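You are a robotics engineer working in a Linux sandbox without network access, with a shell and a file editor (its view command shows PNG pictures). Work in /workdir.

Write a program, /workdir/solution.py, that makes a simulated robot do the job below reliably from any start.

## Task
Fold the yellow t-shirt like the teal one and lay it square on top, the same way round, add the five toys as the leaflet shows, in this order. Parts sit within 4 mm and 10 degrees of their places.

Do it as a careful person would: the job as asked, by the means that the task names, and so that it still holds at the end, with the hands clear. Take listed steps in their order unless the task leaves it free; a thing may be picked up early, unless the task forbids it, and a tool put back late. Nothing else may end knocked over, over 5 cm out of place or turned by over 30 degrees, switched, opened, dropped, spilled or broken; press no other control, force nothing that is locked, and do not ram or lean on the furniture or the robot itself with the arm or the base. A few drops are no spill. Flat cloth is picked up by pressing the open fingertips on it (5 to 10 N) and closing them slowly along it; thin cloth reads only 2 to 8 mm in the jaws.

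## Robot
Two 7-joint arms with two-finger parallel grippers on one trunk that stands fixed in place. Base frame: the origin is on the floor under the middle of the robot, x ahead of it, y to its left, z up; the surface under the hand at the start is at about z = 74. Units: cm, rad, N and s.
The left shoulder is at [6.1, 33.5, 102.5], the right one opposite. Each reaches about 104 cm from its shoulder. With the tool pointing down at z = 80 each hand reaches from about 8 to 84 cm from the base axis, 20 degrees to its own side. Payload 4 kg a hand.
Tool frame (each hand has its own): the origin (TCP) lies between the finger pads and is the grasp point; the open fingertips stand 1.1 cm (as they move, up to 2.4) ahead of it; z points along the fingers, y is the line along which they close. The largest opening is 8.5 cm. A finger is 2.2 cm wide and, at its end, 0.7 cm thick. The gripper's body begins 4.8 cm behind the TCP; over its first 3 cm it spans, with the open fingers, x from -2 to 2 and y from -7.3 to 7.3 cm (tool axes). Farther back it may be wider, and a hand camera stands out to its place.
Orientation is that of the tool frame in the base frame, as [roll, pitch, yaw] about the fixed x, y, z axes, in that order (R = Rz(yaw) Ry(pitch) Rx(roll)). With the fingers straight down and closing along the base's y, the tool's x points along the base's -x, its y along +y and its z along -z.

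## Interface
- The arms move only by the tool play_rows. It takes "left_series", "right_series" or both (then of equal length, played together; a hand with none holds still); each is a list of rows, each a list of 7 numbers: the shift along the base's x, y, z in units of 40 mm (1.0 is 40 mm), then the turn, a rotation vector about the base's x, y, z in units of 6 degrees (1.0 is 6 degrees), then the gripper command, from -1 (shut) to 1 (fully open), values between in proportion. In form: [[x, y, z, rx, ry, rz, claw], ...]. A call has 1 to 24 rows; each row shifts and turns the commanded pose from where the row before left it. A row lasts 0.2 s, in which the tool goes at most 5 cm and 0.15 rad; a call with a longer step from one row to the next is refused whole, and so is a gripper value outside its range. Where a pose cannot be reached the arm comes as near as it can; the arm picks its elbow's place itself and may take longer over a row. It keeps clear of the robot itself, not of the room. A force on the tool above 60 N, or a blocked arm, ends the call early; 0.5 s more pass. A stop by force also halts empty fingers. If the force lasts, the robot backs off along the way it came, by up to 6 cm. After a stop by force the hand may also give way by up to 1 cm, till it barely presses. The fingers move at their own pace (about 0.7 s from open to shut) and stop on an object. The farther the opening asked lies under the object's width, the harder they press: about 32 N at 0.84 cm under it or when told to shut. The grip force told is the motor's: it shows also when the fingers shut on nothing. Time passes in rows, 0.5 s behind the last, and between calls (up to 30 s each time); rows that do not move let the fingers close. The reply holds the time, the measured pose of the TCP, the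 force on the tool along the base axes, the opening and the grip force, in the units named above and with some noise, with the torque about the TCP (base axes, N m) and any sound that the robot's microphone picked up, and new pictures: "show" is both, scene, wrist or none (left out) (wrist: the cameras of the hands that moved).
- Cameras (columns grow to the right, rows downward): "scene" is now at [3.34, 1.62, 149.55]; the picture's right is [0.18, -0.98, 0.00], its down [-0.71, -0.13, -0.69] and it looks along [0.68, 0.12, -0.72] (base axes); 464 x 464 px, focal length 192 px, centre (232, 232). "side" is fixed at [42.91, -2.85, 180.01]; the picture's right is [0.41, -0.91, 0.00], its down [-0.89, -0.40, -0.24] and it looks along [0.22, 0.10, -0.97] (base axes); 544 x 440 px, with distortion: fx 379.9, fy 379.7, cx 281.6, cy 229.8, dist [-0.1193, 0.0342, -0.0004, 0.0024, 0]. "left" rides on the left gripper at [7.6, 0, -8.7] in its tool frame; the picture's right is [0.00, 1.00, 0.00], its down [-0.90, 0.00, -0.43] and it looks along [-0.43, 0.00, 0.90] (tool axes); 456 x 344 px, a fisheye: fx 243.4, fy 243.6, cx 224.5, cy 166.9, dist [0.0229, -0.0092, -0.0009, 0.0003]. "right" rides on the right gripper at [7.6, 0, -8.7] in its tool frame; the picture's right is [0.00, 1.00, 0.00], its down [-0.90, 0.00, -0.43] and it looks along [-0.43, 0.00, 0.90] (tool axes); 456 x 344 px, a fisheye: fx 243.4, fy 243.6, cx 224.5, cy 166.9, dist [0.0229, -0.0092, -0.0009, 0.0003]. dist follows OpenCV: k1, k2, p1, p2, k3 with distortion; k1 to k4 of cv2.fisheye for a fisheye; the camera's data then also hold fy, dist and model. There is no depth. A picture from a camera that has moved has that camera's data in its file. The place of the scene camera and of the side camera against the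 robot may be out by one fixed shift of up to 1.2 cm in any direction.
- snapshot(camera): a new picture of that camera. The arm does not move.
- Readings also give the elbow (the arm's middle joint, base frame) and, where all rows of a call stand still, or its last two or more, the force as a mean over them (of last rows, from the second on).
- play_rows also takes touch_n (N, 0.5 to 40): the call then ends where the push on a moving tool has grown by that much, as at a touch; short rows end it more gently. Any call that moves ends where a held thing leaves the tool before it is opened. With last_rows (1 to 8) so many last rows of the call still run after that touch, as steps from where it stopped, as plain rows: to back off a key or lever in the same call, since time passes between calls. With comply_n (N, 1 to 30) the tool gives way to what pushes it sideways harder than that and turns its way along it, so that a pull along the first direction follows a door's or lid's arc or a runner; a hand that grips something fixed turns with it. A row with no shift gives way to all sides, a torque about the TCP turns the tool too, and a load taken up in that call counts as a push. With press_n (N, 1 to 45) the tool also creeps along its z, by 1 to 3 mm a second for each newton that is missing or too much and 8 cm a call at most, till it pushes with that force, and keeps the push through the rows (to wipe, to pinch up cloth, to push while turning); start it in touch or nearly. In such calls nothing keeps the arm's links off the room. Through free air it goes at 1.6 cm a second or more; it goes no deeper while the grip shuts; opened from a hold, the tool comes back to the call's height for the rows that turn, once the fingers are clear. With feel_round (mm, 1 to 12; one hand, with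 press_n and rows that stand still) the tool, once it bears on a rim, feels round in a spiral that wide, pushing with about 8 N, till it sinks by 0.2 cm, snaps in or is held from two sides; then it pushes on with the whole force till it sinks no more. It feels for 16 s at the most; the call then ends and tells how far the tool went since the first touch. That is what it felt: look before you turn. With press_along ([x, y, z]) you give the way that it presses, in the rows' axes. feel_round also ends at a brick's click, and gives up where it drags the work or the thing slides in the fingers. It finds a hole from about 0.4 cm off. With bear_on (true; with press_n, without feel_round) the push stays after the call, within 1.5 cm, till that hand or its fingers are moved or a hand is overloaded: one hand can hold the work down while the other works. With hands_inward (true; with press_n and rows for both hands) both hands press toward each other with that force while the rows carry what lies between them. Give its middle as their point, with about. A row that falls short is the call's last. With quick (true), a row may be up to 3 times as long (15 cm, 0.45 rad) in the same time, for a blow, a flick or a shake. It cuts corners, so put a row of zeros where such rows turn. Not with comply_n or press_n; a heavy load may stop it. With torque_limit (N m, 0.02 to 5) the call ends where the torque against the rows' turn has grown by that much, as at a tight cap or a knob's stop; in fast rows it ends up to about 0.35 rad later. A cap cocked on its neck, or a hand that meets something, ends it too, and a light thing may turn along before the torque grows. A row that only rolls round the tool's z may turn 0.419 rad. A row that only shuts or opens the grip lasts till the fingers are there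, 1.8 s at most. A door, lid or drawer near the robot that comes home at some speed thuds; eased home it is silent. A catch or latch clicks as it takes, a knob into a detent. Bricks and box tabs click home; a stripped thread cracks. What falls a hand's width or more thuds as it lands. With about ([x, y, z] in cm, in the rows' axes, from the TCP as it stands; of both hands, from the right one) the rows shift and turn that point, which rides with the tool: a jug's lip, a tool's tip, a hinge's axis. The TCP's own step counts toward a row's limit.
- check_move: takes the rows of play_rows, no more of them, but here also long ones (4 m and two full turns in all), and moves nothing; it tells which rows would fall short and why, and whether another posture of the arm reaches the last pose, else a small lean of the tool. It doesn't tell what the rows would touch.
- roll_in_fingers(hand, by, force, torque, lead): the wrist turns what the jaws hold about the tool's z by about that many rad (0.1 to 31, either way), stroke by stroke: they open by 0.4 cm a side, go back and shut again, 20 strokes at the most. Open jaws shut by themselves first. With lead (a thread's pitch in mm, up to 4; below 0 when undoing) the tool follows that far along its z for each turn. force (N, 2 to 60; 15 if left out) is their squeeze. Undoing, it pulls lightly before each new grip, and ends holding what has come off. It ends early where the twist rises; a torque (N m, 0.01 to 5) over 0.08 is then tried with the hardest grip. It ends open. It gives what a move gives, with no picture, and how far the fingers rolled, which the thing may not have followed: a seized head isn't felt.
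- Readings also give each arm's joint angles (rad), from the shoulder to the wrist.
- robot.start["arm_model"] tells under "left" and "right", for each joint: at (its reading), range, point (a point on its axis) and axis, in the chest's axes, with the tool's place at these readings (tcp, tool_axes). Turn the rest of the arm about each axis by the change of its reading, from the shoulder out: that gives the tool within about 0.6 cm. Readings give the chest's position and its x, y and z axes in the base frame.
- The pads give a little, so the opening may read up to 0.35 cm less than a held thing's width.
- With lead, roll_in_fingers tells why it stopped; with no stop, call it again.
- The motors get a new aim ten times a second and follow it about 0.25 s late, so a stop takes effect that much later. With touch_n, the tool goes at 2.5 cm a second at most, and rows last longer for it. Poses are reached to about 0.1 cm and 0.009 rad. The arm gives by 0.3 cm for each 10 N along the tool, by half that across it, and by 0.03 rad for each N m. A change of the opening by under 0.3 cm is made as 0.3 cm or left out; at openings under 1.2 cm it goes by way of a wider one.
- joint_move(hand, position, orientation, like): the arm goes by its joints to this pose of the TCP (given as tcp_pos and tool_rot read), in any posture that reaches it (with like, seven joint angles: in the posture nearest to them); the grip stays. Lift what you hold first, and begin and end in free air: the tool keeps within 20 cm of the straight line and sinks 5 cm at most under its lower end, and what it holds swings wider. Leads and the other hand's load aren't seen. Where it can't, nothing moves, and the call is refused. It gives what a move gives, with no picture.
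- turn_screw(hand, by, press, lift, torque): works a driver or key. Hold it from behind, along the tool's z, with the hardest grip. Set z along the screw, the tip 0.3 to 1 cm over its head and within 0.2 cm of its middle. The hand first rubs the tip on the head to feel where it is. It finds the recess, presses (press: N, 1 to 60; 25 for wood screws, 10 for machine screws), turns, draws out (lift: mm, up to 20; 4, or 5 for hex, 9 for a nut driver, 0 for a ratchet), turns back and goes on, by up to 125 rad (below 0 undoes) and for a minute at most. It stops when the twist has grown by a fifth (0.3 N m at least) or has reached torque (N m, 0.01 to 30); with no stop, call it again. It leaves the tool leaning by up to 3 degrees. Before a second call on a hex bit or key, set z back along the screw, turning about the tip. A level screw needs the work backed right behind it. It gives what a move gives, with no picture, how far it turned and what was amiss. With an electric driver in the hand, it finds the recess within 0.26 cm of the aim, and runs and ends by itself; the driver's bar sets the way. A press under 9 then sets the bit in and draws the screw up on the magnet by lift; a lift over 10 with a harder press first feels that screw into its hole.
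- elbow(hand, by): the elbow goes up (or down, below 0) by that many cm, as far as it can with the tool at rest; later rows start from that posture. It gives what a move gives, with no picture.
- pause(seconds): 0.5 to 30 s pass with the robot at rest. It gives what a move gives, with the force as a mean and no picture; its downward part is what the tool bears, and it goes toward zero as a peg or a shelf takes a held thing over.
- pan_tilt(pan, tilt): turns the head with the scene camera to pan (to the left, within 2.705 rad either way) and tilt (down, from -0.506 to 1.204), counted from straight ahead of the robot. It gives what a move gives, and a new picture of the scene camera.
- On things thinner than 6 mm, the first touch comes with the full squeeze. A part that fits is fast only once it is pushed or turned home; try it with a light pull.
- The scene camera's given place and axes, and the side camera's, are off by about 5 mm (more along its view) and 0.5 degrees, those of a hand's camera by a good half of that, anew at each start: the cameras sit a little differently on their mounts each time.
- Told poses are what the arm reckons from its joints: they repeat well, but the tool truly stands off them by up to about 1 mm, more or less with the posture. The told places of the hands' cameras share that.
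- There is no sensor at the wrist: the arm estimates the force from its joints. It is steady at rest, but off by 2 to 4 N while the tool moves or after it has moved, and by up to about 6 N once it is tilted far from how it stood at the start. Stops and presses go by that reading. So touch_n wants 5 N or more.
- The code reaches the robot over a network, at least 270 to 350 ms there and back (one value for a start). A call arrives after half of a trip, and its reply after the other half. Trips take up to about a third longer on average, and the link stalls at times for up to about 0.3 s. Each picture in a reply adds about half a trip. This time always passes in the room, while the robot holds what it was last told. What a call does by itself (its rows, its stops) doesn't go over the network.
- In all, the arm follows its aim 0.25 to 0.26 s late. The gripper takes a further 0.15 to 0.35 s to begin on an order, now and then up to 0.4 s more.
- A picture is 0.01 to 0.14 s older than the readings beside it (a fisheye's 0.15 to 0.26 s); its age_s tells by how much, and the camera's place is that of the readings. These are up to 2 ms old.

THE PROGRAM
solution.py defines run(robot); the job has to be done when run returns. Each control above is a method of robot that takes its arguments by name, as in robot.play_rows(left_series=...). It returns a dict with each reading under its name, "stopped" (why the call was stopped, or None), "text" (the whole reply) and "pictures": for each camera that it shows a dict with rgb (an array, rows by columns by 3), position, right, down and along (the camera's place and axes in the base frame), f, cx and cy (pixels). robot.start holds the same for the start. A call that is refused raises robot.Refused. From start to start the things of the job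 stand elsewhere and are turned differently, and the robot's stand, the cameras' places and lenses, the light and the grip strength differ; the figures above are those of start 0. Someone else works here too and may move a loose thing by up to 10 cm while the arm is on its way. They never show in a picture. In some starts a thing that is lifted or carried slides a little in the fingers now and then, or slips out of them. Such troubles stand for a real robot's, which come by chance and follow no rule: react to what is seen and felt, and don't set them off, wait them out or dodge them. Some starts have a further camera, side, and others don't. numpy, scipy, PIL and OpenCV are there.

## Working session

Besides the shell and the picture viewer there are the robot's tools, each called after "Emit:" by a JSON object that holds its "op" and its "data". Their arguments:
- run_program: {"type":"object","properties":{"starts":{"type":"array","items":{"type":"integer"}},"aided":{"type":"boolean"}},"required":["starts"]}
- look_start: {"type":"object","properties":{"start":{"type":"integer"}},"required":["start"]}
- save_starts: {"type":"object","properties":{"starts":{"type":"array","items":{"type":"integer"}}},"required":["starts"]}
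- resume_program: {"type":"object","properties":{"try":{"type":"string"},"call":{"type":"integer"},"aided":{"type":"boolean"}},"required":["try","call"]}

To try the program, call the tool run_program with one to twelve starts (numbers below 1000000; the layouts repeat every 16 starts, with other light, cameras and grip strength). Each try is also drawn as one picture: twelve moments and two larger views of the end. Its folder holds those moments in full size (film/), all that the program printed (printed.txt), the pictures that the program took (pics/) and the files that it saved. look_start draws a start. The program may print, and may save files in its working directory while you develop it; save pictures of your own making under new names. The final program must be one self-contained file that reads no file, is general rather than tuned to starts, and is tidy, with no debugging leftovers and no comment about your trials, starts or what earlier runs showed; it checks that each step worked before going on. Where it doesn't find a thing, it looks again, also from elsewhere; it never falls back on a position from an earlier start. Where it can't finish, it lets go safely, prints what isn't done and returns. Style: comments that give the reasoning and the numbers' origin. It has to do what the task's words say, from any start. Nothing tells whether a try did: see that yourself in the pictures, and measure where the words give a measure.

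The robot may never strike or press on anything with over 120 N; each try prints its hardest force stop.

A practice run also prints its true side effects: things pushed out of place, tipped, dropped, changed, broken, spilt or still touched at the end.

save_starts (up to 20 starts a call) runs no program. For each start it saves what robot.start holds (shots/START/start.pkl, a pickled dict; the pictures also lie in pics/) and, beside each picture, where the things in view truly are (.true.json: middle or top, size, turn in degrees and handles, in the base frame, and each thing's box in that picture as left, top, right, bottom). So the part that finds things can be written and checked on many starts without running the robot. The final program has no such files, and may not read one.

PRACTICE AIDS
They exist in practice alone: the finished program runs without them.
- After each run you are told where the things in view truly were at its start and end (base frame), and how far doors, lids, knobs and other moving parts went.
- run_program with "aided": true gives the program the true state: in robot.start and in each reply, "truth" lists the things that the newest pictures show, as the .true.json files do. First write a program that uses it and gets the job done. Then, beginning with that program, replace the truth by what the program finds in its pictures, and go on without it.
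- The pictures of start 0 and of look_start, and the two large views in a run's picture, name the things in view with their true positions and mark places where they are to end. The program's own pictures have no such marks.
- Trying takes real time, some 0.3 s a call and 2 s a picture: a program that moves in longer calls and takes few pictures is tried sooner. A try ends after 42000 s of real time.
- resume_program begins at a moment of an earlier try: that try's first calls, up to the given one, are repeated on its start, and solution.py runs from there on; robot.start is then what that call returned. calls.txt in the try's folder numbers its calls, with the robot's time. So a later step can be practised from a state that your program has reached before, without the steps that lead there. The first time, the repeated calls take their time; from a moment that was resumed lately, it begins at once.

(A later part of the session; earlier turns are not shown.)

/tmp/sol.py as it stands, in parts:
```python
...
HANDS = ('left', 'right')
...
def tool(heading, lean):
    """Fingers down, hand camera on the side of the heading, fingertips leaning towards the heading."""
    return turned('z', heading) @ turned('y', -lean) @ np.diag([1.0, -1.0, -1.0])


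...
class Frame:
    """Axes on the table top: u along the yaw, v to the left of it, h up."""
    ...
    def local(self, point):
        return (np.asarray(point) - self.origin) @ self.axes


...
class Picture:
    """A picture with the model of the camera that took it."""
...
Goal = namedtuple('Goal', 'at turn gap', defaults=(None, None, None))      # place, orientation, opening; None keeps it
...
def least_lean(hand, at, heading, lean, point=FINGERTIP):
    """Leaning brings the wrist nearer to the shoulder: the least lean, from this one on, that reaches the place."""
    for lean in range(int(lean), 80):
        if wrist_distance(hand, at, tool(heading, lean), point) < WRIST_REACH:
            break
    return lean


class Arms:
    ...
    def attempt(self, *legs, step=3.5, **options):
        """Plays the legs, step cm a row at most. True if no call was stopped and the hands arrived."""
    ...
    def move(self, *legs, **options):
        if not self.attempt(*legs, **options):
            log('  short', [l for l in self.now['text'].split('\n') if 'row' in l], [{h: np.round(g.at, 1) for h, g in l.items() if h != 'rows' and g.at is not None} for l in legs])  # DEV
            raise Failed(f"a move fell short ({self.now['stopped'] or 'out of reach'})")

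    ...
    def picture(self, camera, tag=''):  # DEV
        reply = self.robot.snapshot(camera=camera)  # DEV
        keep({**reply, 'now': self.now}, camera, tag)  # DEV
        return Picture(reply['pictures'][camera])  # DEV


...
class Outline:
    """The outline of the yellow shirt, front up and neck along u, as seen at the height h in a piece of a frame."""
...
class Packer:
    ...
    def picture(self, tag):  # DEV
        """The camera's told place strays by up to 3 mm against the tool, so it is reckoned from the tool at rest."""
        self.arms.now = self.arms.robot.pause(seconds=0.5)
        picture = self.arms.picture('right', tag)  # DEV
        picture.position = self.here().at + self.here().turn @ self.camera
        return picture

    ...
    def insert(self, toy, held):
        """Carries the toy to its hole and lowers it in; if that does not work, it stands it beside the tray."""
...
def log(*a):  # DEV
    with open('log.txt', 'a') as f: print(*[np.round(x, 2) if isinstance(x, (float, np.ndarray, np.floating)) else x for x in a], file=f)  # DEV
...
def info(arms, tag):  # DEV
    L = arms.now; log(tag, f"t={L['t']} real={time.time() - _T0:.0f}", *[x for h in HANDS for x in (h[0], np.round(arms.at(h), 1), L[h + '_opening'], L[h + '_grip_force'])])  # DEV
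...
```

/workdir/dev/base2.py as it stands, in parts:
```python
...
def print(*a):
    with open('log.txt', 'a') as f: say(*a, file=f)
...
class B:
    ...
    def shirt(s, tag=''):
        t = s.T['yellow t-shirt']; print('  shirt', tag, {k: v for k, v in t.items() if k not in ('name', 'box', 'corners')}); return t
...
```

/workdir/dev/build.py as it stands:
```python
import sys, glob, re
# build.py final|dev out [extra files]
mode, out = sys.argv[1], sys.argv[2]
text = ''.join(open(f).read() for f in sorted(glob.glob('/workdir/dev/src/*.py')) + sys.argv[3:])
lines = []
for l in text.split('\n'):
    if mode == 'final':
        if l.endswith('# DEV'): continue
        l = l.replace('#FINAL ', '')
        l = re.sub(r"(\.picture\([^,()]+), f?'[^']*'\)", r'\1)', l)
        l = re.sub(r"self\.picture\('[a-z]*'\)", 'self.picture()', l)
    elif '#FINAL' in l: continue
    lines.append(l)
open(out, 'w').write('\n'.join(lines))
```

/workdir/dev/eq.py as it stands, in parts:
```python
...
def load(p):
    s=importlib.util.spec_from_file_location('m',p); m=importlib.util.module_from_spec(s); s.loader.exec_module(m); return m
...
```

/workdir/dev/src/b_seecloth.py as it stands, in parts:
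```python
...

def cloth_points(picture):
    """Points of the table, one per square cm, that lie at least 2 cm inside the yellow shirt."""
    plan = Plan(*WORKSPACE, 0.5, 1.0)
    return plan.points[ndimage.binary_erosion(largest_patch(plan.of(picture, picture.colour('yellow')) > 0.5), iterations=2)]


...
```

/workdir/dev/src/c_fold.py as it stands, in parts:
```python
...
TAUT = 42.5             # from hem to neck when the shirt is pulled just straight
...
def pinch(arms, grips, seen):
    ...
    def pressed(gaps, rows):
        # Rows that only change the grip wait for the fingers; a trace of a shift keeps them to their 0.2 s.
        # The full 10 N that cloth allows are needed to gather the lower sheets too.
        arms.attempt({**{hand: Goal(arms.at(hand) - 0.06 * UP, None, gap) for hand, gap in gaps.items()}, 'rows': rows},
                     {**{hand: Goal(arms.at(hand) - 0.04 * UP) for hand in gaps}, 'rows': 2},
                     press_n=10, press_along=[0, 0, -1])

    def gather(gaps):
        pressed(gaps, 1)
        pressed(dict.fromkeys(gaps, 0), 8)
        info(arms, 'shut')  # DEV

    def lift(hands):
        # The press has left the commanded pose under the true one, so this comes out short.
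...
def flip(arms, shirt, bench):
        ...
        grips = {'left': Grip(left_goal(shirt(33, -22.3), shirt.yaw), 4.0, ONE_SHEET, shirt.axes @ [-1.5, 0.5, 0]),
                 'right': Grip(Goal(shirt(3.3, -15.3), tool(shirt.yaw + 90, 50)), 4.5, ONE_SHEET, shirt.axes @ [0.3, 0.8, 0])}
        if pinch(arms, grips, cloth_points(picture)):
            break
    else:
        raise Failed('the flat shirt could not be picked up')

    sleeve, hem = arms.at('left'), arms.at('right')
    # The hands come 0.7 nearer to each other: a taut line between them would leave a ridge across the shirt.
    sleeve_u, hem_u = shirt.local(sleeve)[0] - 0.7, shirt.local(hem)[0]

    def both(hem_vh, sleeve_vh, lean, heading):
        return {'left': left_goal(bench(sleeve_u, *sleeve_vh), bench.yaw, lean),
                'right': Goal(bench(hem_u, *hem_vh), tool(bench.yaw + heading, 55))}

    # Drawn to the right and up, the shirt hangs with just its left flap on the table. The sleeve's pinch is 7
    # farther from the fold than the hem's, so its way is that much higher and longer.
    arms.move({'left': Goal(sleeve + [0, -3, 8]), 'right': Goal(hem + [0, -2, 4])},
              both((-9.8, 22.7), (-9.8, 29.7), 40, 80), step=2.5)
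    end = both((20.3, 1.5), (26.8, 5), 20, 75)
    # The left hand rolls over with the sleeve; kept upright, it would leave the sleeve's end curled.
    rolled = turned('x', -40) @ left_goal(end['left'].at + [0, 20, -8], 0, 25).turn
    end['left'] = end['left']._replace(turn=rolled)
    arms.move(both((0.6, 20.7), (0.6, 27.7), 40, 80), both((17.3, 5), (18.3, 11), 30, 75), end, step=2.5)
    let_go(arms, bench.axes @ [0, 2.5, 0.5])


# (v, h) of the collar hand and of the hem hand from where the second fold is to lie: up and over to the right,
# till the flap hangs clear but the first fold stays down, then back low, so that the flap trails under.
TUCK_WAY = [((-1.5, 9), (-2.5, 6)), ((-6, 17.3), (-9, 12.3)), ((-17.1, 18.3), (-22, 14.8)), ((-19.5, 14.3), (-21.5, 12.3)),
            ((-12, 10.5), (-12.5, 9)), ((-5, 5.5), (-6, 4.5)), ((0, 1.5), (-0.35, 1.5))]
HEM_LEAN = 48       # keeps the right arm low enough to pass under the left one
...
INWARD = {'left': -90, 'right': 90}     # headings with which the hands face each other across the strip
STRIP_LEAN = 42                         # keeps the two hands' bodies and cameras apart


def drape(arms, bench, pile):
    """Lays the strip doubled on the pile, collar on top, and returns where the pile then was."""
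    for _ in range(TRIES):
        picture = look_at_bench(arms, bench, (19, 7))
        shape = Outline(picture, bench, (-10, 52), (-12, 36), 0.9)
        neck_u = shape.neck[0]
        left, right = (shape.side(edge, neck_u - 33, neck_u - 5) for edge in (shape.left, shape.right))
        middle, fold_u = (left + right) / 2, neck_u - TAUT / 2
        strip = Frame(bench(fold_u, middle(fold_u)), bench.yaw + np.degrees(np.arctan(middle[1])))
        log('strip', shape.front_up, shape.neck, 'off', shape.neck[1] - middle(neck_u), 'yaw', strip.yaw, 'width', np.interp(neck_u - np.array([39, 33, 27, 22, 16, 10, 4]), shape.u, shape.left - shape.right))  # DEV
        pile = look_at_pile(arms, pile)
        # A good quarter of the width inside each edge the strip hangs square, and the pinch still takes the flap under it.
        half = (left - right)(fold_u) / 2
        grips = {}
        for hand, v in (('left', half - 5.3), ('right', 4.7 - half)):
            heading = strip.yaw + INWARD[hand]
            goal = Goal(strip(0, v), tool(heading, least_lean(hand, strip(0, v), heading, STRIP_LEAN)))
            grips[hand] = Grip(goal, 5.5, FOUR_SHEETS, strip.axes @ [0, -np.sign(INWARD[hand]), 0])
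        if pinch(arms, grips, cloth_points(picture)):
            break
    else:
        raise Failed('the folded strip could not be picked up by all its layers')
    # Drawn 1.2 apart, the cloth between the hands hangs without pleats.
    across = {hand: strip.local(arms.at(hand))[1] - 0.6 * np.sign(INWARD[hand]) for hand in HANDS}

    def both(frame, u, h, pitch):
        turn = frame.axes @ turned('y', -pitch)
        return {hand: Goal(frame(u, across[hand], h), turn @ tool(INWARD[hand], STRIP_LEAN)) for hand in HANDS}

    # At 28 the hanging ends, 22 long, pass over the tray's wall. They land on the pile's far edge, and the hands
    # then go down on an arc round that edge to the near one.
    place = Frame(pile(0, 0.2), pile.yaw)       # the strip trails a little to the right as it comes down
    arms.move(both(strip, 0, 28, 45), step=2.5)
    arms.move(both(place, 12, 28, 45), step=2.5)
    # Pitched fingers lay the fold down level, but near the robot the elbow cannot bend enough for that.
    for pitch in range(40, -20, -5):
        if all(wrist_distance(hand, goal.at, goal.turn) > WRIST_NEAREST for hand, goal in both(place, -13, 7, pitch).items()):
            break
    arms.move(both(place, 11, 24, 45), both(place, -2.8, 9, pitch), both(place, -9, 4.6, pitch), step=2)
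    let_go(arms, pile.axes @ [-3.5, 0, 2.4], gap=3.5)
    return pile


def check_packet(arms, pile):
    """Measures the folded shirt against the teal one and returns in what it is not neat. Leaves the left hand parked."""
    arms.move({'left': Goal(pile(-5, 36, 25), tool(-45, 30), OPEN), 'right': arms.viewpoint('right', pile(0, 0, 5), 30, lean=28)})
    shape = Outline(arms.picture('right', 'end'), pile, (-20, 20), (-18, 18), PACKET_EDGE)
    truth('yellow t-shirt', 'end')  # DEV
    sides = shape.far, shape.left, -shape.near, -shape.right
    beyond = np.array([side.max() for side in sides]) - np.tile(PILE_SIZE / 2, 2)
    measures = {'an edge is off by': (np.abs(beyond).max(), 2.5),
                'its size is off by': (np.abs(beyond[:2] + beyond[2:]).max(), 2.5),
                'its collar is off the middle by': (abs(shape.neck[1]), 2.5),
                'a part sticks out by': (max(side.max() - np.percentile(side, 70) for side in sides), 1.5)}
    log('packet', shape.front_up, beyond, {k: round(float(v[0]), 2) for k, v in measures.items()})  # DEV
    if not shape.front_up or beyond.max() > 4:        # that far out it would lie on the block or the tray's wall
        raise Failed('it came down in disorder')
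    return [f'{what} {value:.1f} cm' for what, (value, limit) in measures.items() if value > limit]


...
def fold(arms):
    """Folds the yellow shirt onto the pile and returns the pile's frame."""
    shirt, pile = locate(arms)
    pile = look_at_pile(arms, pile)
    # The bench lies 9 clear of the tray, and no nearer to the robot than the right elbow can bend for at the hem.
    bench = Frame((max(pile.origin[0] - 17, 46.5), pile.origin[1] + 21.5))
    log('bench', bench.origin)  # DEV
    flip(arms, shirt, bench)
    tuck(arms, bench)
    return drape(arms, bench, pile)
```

View /workdir/view/r1.png

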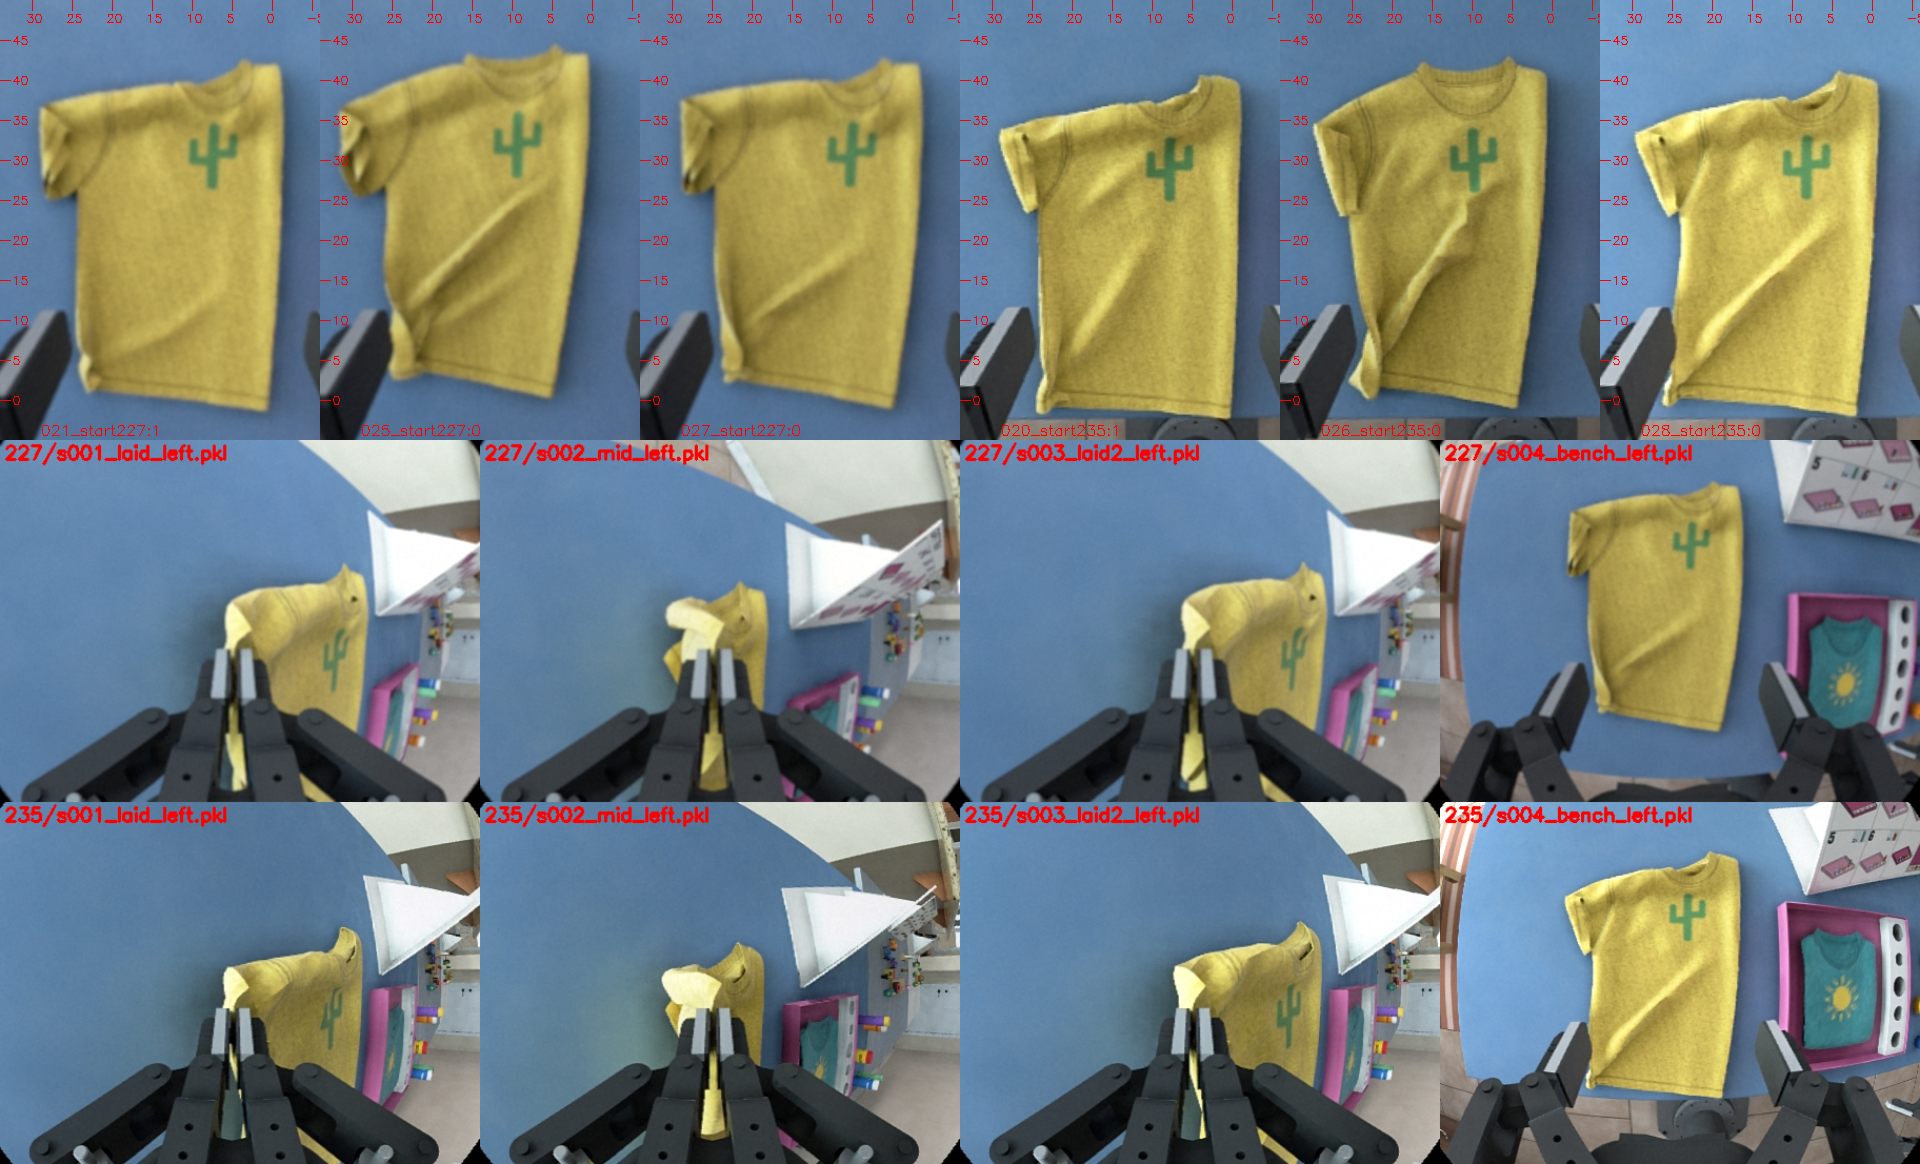

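```bash
cd /workdir && cat > /tmp/fl3.py <<'EOF'
import sys,pickle,glob,re; sys.path.insert(0,'/tmp')
import os; os.chdir('/tmp')
from sol import *
for f in sorted(glob.glob('/workdir/runs/02[2-8]_*/s*_laid*_left.pkl')):
    bench=Frame((47.69,3.75)) if '235' in f else Frame((46.5,19.75))
    p=Picture(pickle.load(open(f,'rb'))['pic'])
    o=Outline(p,bench,(20,52),(-6,22),0.7)
    print(f[14:],round(o.area),bench.local(p.position).round(1),np.interp(np.arange(0,20,1.),o.v,o.far).round(1).tolist())
EOF
python3 /tmp/fl3.py
```

```text
022_start227/s001_laid_left.pkl 386 [35.6 35.6 15.7] [41.4, 41.4, 41.4, 41.6, 41.8, 41.2, 40.6, 40.0, 39.6, 39.4, 39.0, 38.8, 38.6, 38.6, 38.4, 38.2, 38.0, 38.0, 37.8, 37.8]
022_start227/s006_laid2_left.pkl 357 [35.5 35.6 15.6] [41.0, 41.6, 41.6, 41.8, 42.0, 41.8, 40.8, 39.8, 39.2, 38.6, 38.6, 38.4, 38.4, 38.2, 38.0, 38.0, 37.8, 37.6, 37.4, 37.2]
023_start227/s001_laid_left.pkl 386 [35.6 35.6 15.7] [41.4, 41.4, 41.4, 41.6, 41.8, 41.2, 40.6, 40.0, 39.6, 39.4, 39.0, 38.8, 38.6, 38.6, 38.4, 38.2, 38.0, 38.0, 37.8, 37.8]
023_start227/s005_laid2_left.pkl 338 [35.6 35.6 15.6] [36.6, 39.2, 40.8, 41.2, 41.2, 41.4, 41.6, 41.8, 42.2, 42.0, 41.6, 41.2, 41.0, 40.8, 40.6, 40.6, 40.6, 40.8, 40.8, 40.8]
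024_start227/s001_laid_left.pkl 386 [35.6 35.6 15.7] [41.4, 41.4, 41.4, 41.6, 41.8, 41.2, 40.6, 40.0, 39.6, 39.4, 39.0, 38.8, 38.6, 38.6, 38.4, 38.2, 38.0, 38.0, 37.8, 37.8]
024_start227/s003_laid2_left.pkl 378 [35.6 35.6 15.7] [41.6, 41.6, 41.6, 41.6, 41.8, 42.2, 41.4, 40.8, 40.4, 40.2, 40.0, 39.8, 39.6, 39.6, 39.6, 39.8, 38.6, 38.4, 38.2, 38.2]
025_start227/s001_laid_left.pkl 386 [35.6 35.6 15.7] [41.4, 41.4, 41.4, 41.6, 41.8, 41.2, 40.6, 40.0, 39.6, 39.4, 39.0, 38.8, 38.6, 38.6, 38.4, 38.2, 38.0, 38.0, 37.8, 37.8]
025_start227/s003_laid2_left.pkl 396 [35.6 35.6 15.7] [42.6, 42.8, 42.8, 42.8, 42.8, 43.2, 43.4, 42.8, 42.4, 42.2, 42.0, 42.0, 42.0, 42.0, 42.0, 42.2, 42.4, 40.6, 40.0, 39.6]
026_start235/s001_laid_left.pkl 331 [34.1 35.5 15.7] [40.0, 40.2, 40.4, 40.4, 40.4, 40.0, 38.4, 37.6, 37.0, 36.6, 36.6, 36.6, 36.4, 36.2, 36.0, 36.0, 35.8, 35.6, 35.4, 35.4]
026_start235/s003_laid2_left.pkl 379 [34.  35.5 15.7] [38.0, 40.2, 40.8, 41.0, 41.2, 41.6, 42.4, 42.2, 41.6, 41.4, 41.0, 40.8, 40.8, 41.0, 41.0, 41.2, 41.4, 41.6, 40.8, 40.2]
027_start227/s001_laid_left.pkl 386 [35.6 35.6 15.7] [41.4, 41.4, 41.4, 41.6, 41.8, 41.2, 40.6, 40.0, 39.6, 39.4, 39.0, 38.8, 38.6, 38.6, 38.4, 38.2, 38.0, 38.0, 37.8, 37.8]
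027_start227/s003_laid2_left.pkl 383 [35.6 35.4 15.7] [41.6, 41.6, 41.6, 41.6, 42.0, 41.6, 40.8, 40.4, 40.0, 39.6, 39.4, 39.2, 39.2, 39.2, 39.0, 38.8, 38.6, 38.4, 38.2, 38.2]
028_start235/s001_laid_left.pkl 331 [34.1 35.5 15.7] [40.0, 40.2, 40.4, 40.4, 40.4, 40.0, 38.4, 37.6, 37.0, 36.6, 36.6, 36.6, 36.4, 36.2, 36.0, 36.0, 35.8, 35.6, 35.4, 35.4]
028_start235/s003_laid2_left.pkl 342 [34.  35.4 15.7] [39.6, 40.0, 40.2, 40.4, 40.8, 40.8, 40.0, 39.2, 38.6, 38.0, 37.6, 37.4, 37.2, 37.2, 37.0, 37.0, 36.6, 36.6, 36.4, 36.2]
```

```bash
cd /workdir && grep -h -B2 -A3 "stopped" runs/02[01]_*/log.txt | grep -B2 -A3 "left the tool" | cut -c1-170 | head -60
```

```text
  grip t=529.6 real=4178 l [ 49.8  33.8 101.6] 8.5 0.0 r [ 38.9 -38.2  80.4] 3.46 17.8
  SABOTAGE bead tube (-3, 'wall', 0) 0 0
  stopped stopped in row 11 (right hand): the held thing left the tool; the commanded pose is now the measured one
block [ 55.06 -17.79  74.  ] 0.04 0.92
  seated bubble bottle [0.51 0.87 0.  ]
  seated kaleidoscope [0.63 0.9  0.  ]
--
  grip t=373.0 real=3890 l [ 54.4  33.7 101.6] 8.53 0.0 r [ 64.7 -41.1  81.5] 2.36 16.3
  SABOTAGE chalk (4, 'wall', 180) 0 0
  stopped stopped in row 5 (right hand): the held thing left the tool; the commanded pose is now the measured one
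block [ 59.86 -17.67  74.  ] 0.17 0.83
  seated bubble bottle [0.42 0.82 0.  ]
  seated kaleidoscope [0.74 0.89 0.  ]
--
  grip t=705.8 real=4711 l [ 54.4  33.7 101.6] 8.53 0.1 r [ 65.5 -37.8  76.7] 3.48 19.8
  stand 0.1 0.13 [ 65.5  -37.83  85.52] [ 63.95 -34.63  85.52] [ 63.95 -34.63  81.52] [180.   -77.97 -89.83]
  stopped stopped in row 9 (right hand): the held thing left the tool; the commanded pose is now the measured one
  stood t=708.6 real=4717 l [ 54.4  33.7 101.6] 8.53 0.0 r [ 65.  -36.8  85.6] 2.96 0.0
block [ 59.91 -17.63  74.  ] 0.17 0.86
  seated bubble bottle [0.44 0.81 0.  ]
--
  grip t=302.9 real=3428 l [ 54.4  23.9 101.6] 8.51 0.1 r [ 60.9 -50.1  79.9] 3.99 18.9
  SABOTAGE dough tub (6, 'wall', 180) 0 0
  stopped stopped in row 6 (right hand): the held thing left the tool; the commanded pose is now the measured one
block [ 59.97 -27.83  74.  ] 0.13 0.71
  seated bubble bottle [0.47 0.85 0.  ]
  seated kaleidoscope [0.77 0.9  0.01]
--
  grip t=329.3 real=3738 l [ 44.   38.9 101.7] 8.53 0.1 r [ 38.7 -28.1  79.9] 3.97 18.8
  way 0.1 [ 38.71 -28.13  80.91] [ 45.09 -24.6   80.91] [ 45.09 -24.6   84.71] [ 50.1  -12.6   84.71]
  stopped stopped in row 6 (right hand): the held thing left the tool; the commanded pose is now the measured one
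block [ 50.08 -12.6   74.  ] -0.01 0.76
  seated bubble bottle [0.33 0.88 0.  ]
  seated kaleidoscope [0.63 0.89 0.01]
```

```bash
cd /workdir && for f in runs/01[78]_*/log.txt runs/02[01]_*/log.txt; do awk -v f=$f '/^packet/{exit} /stopped/{print f": "$0; n=3; next} n>0{print "     "$0; n--}' $f; done | cut -c1-190 | head -50
```

```text
runs/017_start114/log.txt:   stopped stopped in row 7 (right hand): the held thing left the tool; the commanded pose is now the measured one
     shut t=137.7 real=2078 l [63.2 31.5 74.4] 0.59 8.9 r [63.6 24.  74.5] 1.45 0.1
     hang t=142.6 real=2290 l [ 63.1  31.5 102. ] 0.56 15.1 r [ 63.3  24.  102. ] 0.48 22.3
     pitch 35
runs/017_start127/log.txt:   stopped stopped in row 6 (left hand): the held thing left the tool; the commanded pose is now the measured one
     shut t=137.4 real=1888 l [64.5 13.9 74.4] 2.11 0.1 r [64.3  7.4 74.2] 1.37 1.1
     hang t=142.9 real=2167 l [ 64.  14. 102.] 0.6 12.1 r [ 63.9   7.5 102. ] 0.65 9.4
     pitch 25
runs/018_start112/log.txt:   stopped stopped in row 6 (left hand): the held thing left the tool; the commanded pose is now the measured one
     shut t=129.0 real=1985 l [66.4 29.  74.4] 2.01 0.1 r [66.7 22.4 74.6] 0.76 8.3
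     hang t=133.7 real=2187 l [ 66.2  29.2 101.9] 0.72 8.3 r [ 66.3  22.1 102. ] 0.68 9.8
     force [1.2, -4.3, -3.7] [2.1, -0.5, -3.1]
```

```bash
cd /workdir && cp -r dev/src dev/src_before029 && python3 - <<'EOF'
p='/workdir/dev/src/c_fold.py'; s=open(p).read()
def sub(a,b):
    global s; assert s.count(a)==1,a; s=s.replace(a,b)
sub("""        pressed(dict.fromkeys(gaps, 0), 8)
""","""        pressed(dict.fromkeys(gaps, 0), 8)
        if arms.now['stopped']:     # cloth that gives way between the closing fingers ends the call like a dropped thing
            pressed(dict.fromkeys(gaps, 0), 3)
""")
sub("""    # The hands come 0.7 nearer to each other: a taut line between them would leave a ridge across the shirt.
    sleeve_u, hem_u = shirt.local(sleeve)[0] - 0.7, shirt.local(hem)[0]
""","""    # The hands come 1.2 nearer to each other: a taut line between them would leave a ridge across the shirt.
    sleeve_u, hem_u = shirt.local(sleeve)[0] - 0.7, shirt.local(hem)[0] + 0.5
""")
sub("""    arms.move(both((0.6, 20.7), (0.6, 27.7), 40, 80), both((17.3, 5), (18.3, 11), 30, 75), end, step=2.5)
""","""    arms.move(both((0.6, 20.7), (0.6, 27.7), 40, 80), both((17.3, 5), (18.3, 11), 30, 75), end, step=2.5)
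    # A shoulder that lands edge first rolls under. Lifted taut and laid again from 3 farther out, it trails flat.
    if shoulder_is_under(arms.picture('left', 'laid'), bench):
        arms.move({'left': Goal(bench(sleeve_u + 3, 22.5, 15.5)), 'right': Goal(bench(hem_u + 3, 18.3, 6))}, step=2.5)
        arms.move(end, step=2.5)
        shoulder_is_under(arms.picture('left', 'relaid'), bench)  # DEV
""")
sub("((0, 1.5), (-0.35, 1.5))]","((0, 1.5), (0.85, 1.5))]")
sub("""        middle, fold_u = (left + right) / 2, neck_u - TAUT / 2
""","""        middle, fold_u = (left + right) / 2, neck_u - TOP_HALF
""")
sub("""            heading = strip.yaw + INWARD[hand]
            goal = Goal(strip(0, v), tool(heading, least_lean(hand, strip(0, v), heading, STRIP_LEAN)))
""","""            at, heading = strip(-v * np.radians(SKEW), v), strip.yaw + SKEW + INWARD[hand]
            goal = Goal(at, tool(heading, least_lean(hand, at, heading, STRIP_LEAN)))
""")
sub("""STRIP_LEAN = 42                         # keeps the two hands' bodies and cameras apart
""","""STRIP_LEAN = 42                         # keeps the two hands' bodies and cameras apart
TOP_HALF = 22.0                         # 0.75 more than half the strip, so that the collar's half covers the hem
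SKEW = -2.5                             # of the last fold; pinched square, the collar's half swings 1 to the right
""")
sub("""    # At 28 the hanging ends, 22 long, pass over""","""    # At 29 the hanging ends, 24 long, pass over""")
sub("both(strip, 0, 28, 45)","both(strip, 0, 29, 45)")
sub("both(place, 12, 28, 45)","both(place, 12, 29, 45)")
sub("both(place, 11, 24, 45), both(place, -2.8, 9, pitch)","both(place, 11.2, 24.7, 45), both(place, -2.5, 9.3, pitch)")
sub('''def check_packet(arms, pile):''','''def square_up(arms, pile):
    """The shoulders spread as they come down. Both hands push them in, with the fingertips just over the teal shirt."""
    def both(v, h):
        goals = {}
        for hand, heading in INWARD.items():
            side = -np.sign(heading)
            lean = least_lean(hand, pile(5, side * 10, 3), pile.yaw + heading, 22)
            goals[hand] = Goal(pile(5, side * v, h), tool(pile.yaw + heading, lean), 4.0)
        return goals

    for hand in reversed(HANDS):        # the left hand reaches over to where the right one has been
        arms.move({hand: both(13, 14)[hand]})
    # The tray's wall stands at 12.3. The fingertips' inner corners are 2 farther in than the places given.
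    arms.move(both(13, 4.5), step=2)
    arms.attempt(both(11.6, 4), both(9.7, 2.8), step=0.5)
    info(arms, 'pat'); log(arms.now['left_ft_force'], arms.now['right_ft_force'])  # DEV
    arms.move(both(11.6, 4), both(13, 5), both(13, 14), step=1.5)


def check_packet(arms, pile):''')
sub("""    return drape(arms, bench, pile)""","""    pile = drape(arms, bench, pile)
    square_up(arms, pile)
    return pile""")
open(p,'w').write(s)
p='/workdir/dev/src/b_seecloth.py'; s=open(p).read()
sub('''def cloth_points(picture):''','''def shoulder_is_under(picture, bench):
    """Is the collar's left point missing? Laid flat on the bench, it is near v = 13 and beyond u = 41."""
    shape = Outline(picture, bench, (20, 52), (-6, 22), 0.7)
    log('  left point', np.interp(np.arange(11, 17, 0.2), shape.v, shape.far).max())  # DEV
    return np.interp(np.arange(11, 17, 0.2), shape.v, shape.far).max() < 40


def cloth_points(picture):''')
open(p,'w').write(s)
EOF
python3 dev/build.py final /tmp/final.py && python3 dev/lint.py /tmp/final.py | grep -v "unused local"; cat /tmp/m21.py; cat dev/x_toys.py | tail -30; sed -n 12,60p dev/x_20.py; cat dev/x_ids.py | cut -c1-200
```

```text
unused globals {'run'}
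unused methods []
unread attrs set()
import sys,pickle,glob,os,numpy as np,importlib.util
from scipy.spatial.transform import Rotation as R
os.makedirs('/tmp/mock',exist_ok=True); os.chdir('/tmp/mock'); sys.path.insert(0,'/workdir')
src=open('/workdir/dev/mock.py').read(); exec(src[src.index('class M'):src.index('    def snapshot')])
import solution as S
run='020_start235'
files=[f for f in sorted(glob.glob(f'/workdir/runs/{run}/s0*.pkl'))]; end=[f for f in files if '_end_' in f][0]; files=files[:files.index(end)+1]+[end]
class N(M):
    def snapshot(s,camera):
        if camera=='scene': return {'pictures':{camera:s.start['pictures']['scene']}}
        f=files.pop(0); assert f.endswith(camera+'.pkl'),(f,camera)
        return {'pictures':{camera:pickle.load(open(f,'rb'))['pic']}}
r=N(); r.start=pickle.load(open(f'/workdir/shots/11/start.pkl','rb')); r.st={k:v for k,v in r.start.items() if k!='pictures'}
S.layout=lambda r:11
S.run(r); print(open('log.txt').read()[-900:])
    kind = TODO.pop(toy.name, None); arms = self.arms
    if kind: log('  SABOTAGE', kind)
    if kind == 'topple':    # lay it down at a random free place and turn
        rng = RNG[0]; carried = toy.rings(held, [0, 3, 6])[:, ::3]; start = over(self.here(), 20)
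        for _ in range(400):
            yaw = rng.uniform(-180, 180); axis = np.array([np.cos(np.radians(yaw)), np.sin(np.radians(yaw)), 0])
            foot = self.block(rng.uniform(-12, 14), rng.uniform(-22, -8), toy.width / 2 + 1) - axis * toy.height / 2
            stand = self.upright_at(held, foot, yaw + 180)
            turn = Rotation.from_rotvec(np.cross(UP, axis) * np.radians(42)).as_matrix() @ stand.turn
            goal = Goal(foot - turn @ held.foot, turn, None)
            lying = toy.rings(Pose(foot, axis), [0, 3, 6, toy.height]).reshape(-1, 3)
            if self.block.local(lying)[:, 1].max() > -4.5 or self.block.local(lying)[:, 1].min() < -26 or self.block.local(lying)[:, 0].min() < -15: continue
            if min([o.distance(p, lying).min() for o, p in self.poses.items() if o != toy and p is not None]) < 1: continue
            if self.crowding(toy, goal._replace(gap=toy.width + 3), carried) < 0.5 and self.can(start, over(goal, 20), goal, over(goal)): break
        else: log('  no place'); return False
        self.go(start, over(goal, 20)); self.lower(goal.at[2] - 1.5); self.set_gap(toy.width + 3); self.go(over(self.here())); arms.robot.pause(seconds=3)
        return True
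    if kind == 'miss': hole.at[:2] += RNG[0].permutation([0.4, -0.2])
    if kind == 'far': hole.at[:2] += [0, -1.2]
    return False
def run(robot):
    arms = Arms(robot); k = layout(robot); TODO.update(PLAN.get(k, {})); RNG[0] = np.random.default_rng(k)
    try:
        shirt, pile = locate(arms)
        pile = look_at_pile(arms, pile)
        arms.move({'left': Goal(pile(-5, 36, 25), tool(-45, 30), OPEN)})
        Packer(arms, pile).run()
        print('DONE'); info(arms, 'DONE')
    except Failed as e:
        print('FAILED', e); info(arms, 'failed'); arms.picture('scene', 'failed')
    u, v, yaw = kind
    if v == W: v = -3.6 - toy.width / 2 - 0.35
    axis = np.array([np.cos(np.radians(yaw)), np.sin(np.radians(yaw)), 0])
    for du, dv in sorted(product(range(-8, 9, 2), (0, -3, -6) if kind[1] != W else (0,)), key=lambda d: np.hypot(*d)):
        foot = self.block(u + du, v + dv); line = foot + np.linspace(-4, toy.height + 3, 8)[:, None] * axis + 2 * UP
        if abs(u + du) < 13 and min([9] + [o.distance(p, line).min() for o, p in self.poses.items() if o != toy and p is not None and o in self.loose]) > 3: break
    else: log('  no place'); return False
    log('  SABOTAGE', toy.name, kind, du, dv)
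    goal = self.upright_at(held, foot + UP, 0)
    if not self.go(over(self.here(), 22), over(goal, 22)): return True
    self.lower(goal.at[2] - 1.3); self.set_gap(toy.width + 1.4); self.go(over(self.here()))
    start = Goal(foot - 4.5 * axis + (toy.height + 1.2) * UP - [0.6, 0, 0], tool(0, 15), 0.1)
    self.go(over(start)); self.go(start); self.go(start._replace(at=start.at + 8 * axis), step=1.5); self.go(over(self.here())); arms.robot.pause(seconds=2)
    return True
def run(robot):
    arms = Arms(robot); k = layout(robot); TODO.update(PLAN.get(k, {})); X['f1'], X['f2'] = FOLDS[k]; log(k, X)
    try:
        pile = fold(arms)
        print(X, check_packet(arms, pile))
        Packer(arms, pile).run()
        print('DONE'); info(arms, 'DONE')
    except (Failed, robot.Refused) as e:
        print('FAILED', e); info(arms, 'failed'); arms.picture('scene', 'failed')
IDS = {(77.9, 41.2): 0, (68.3, 42.2): 1, (70.1, 43.5): 2, (67.3, 39.9): 3, (65.6, 42.5): 4, (72.8, 36.1): 5, (72.9, 40.0): 6, (67.6, 33.2): 7, (66.7, 29.1): 8, (73.8, 36.0): 9, (65.6, 34.9): 10, (75.4
def layout(robot):
    TRUTH.update({t['name']: t for t in robot.start['truth']})
    c = np.array(TRUTH['yellow t-shirt']['centre'][:2]); return IDS[min(IDS, key=lambda k: np.linalg.norm(c - k))]
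```

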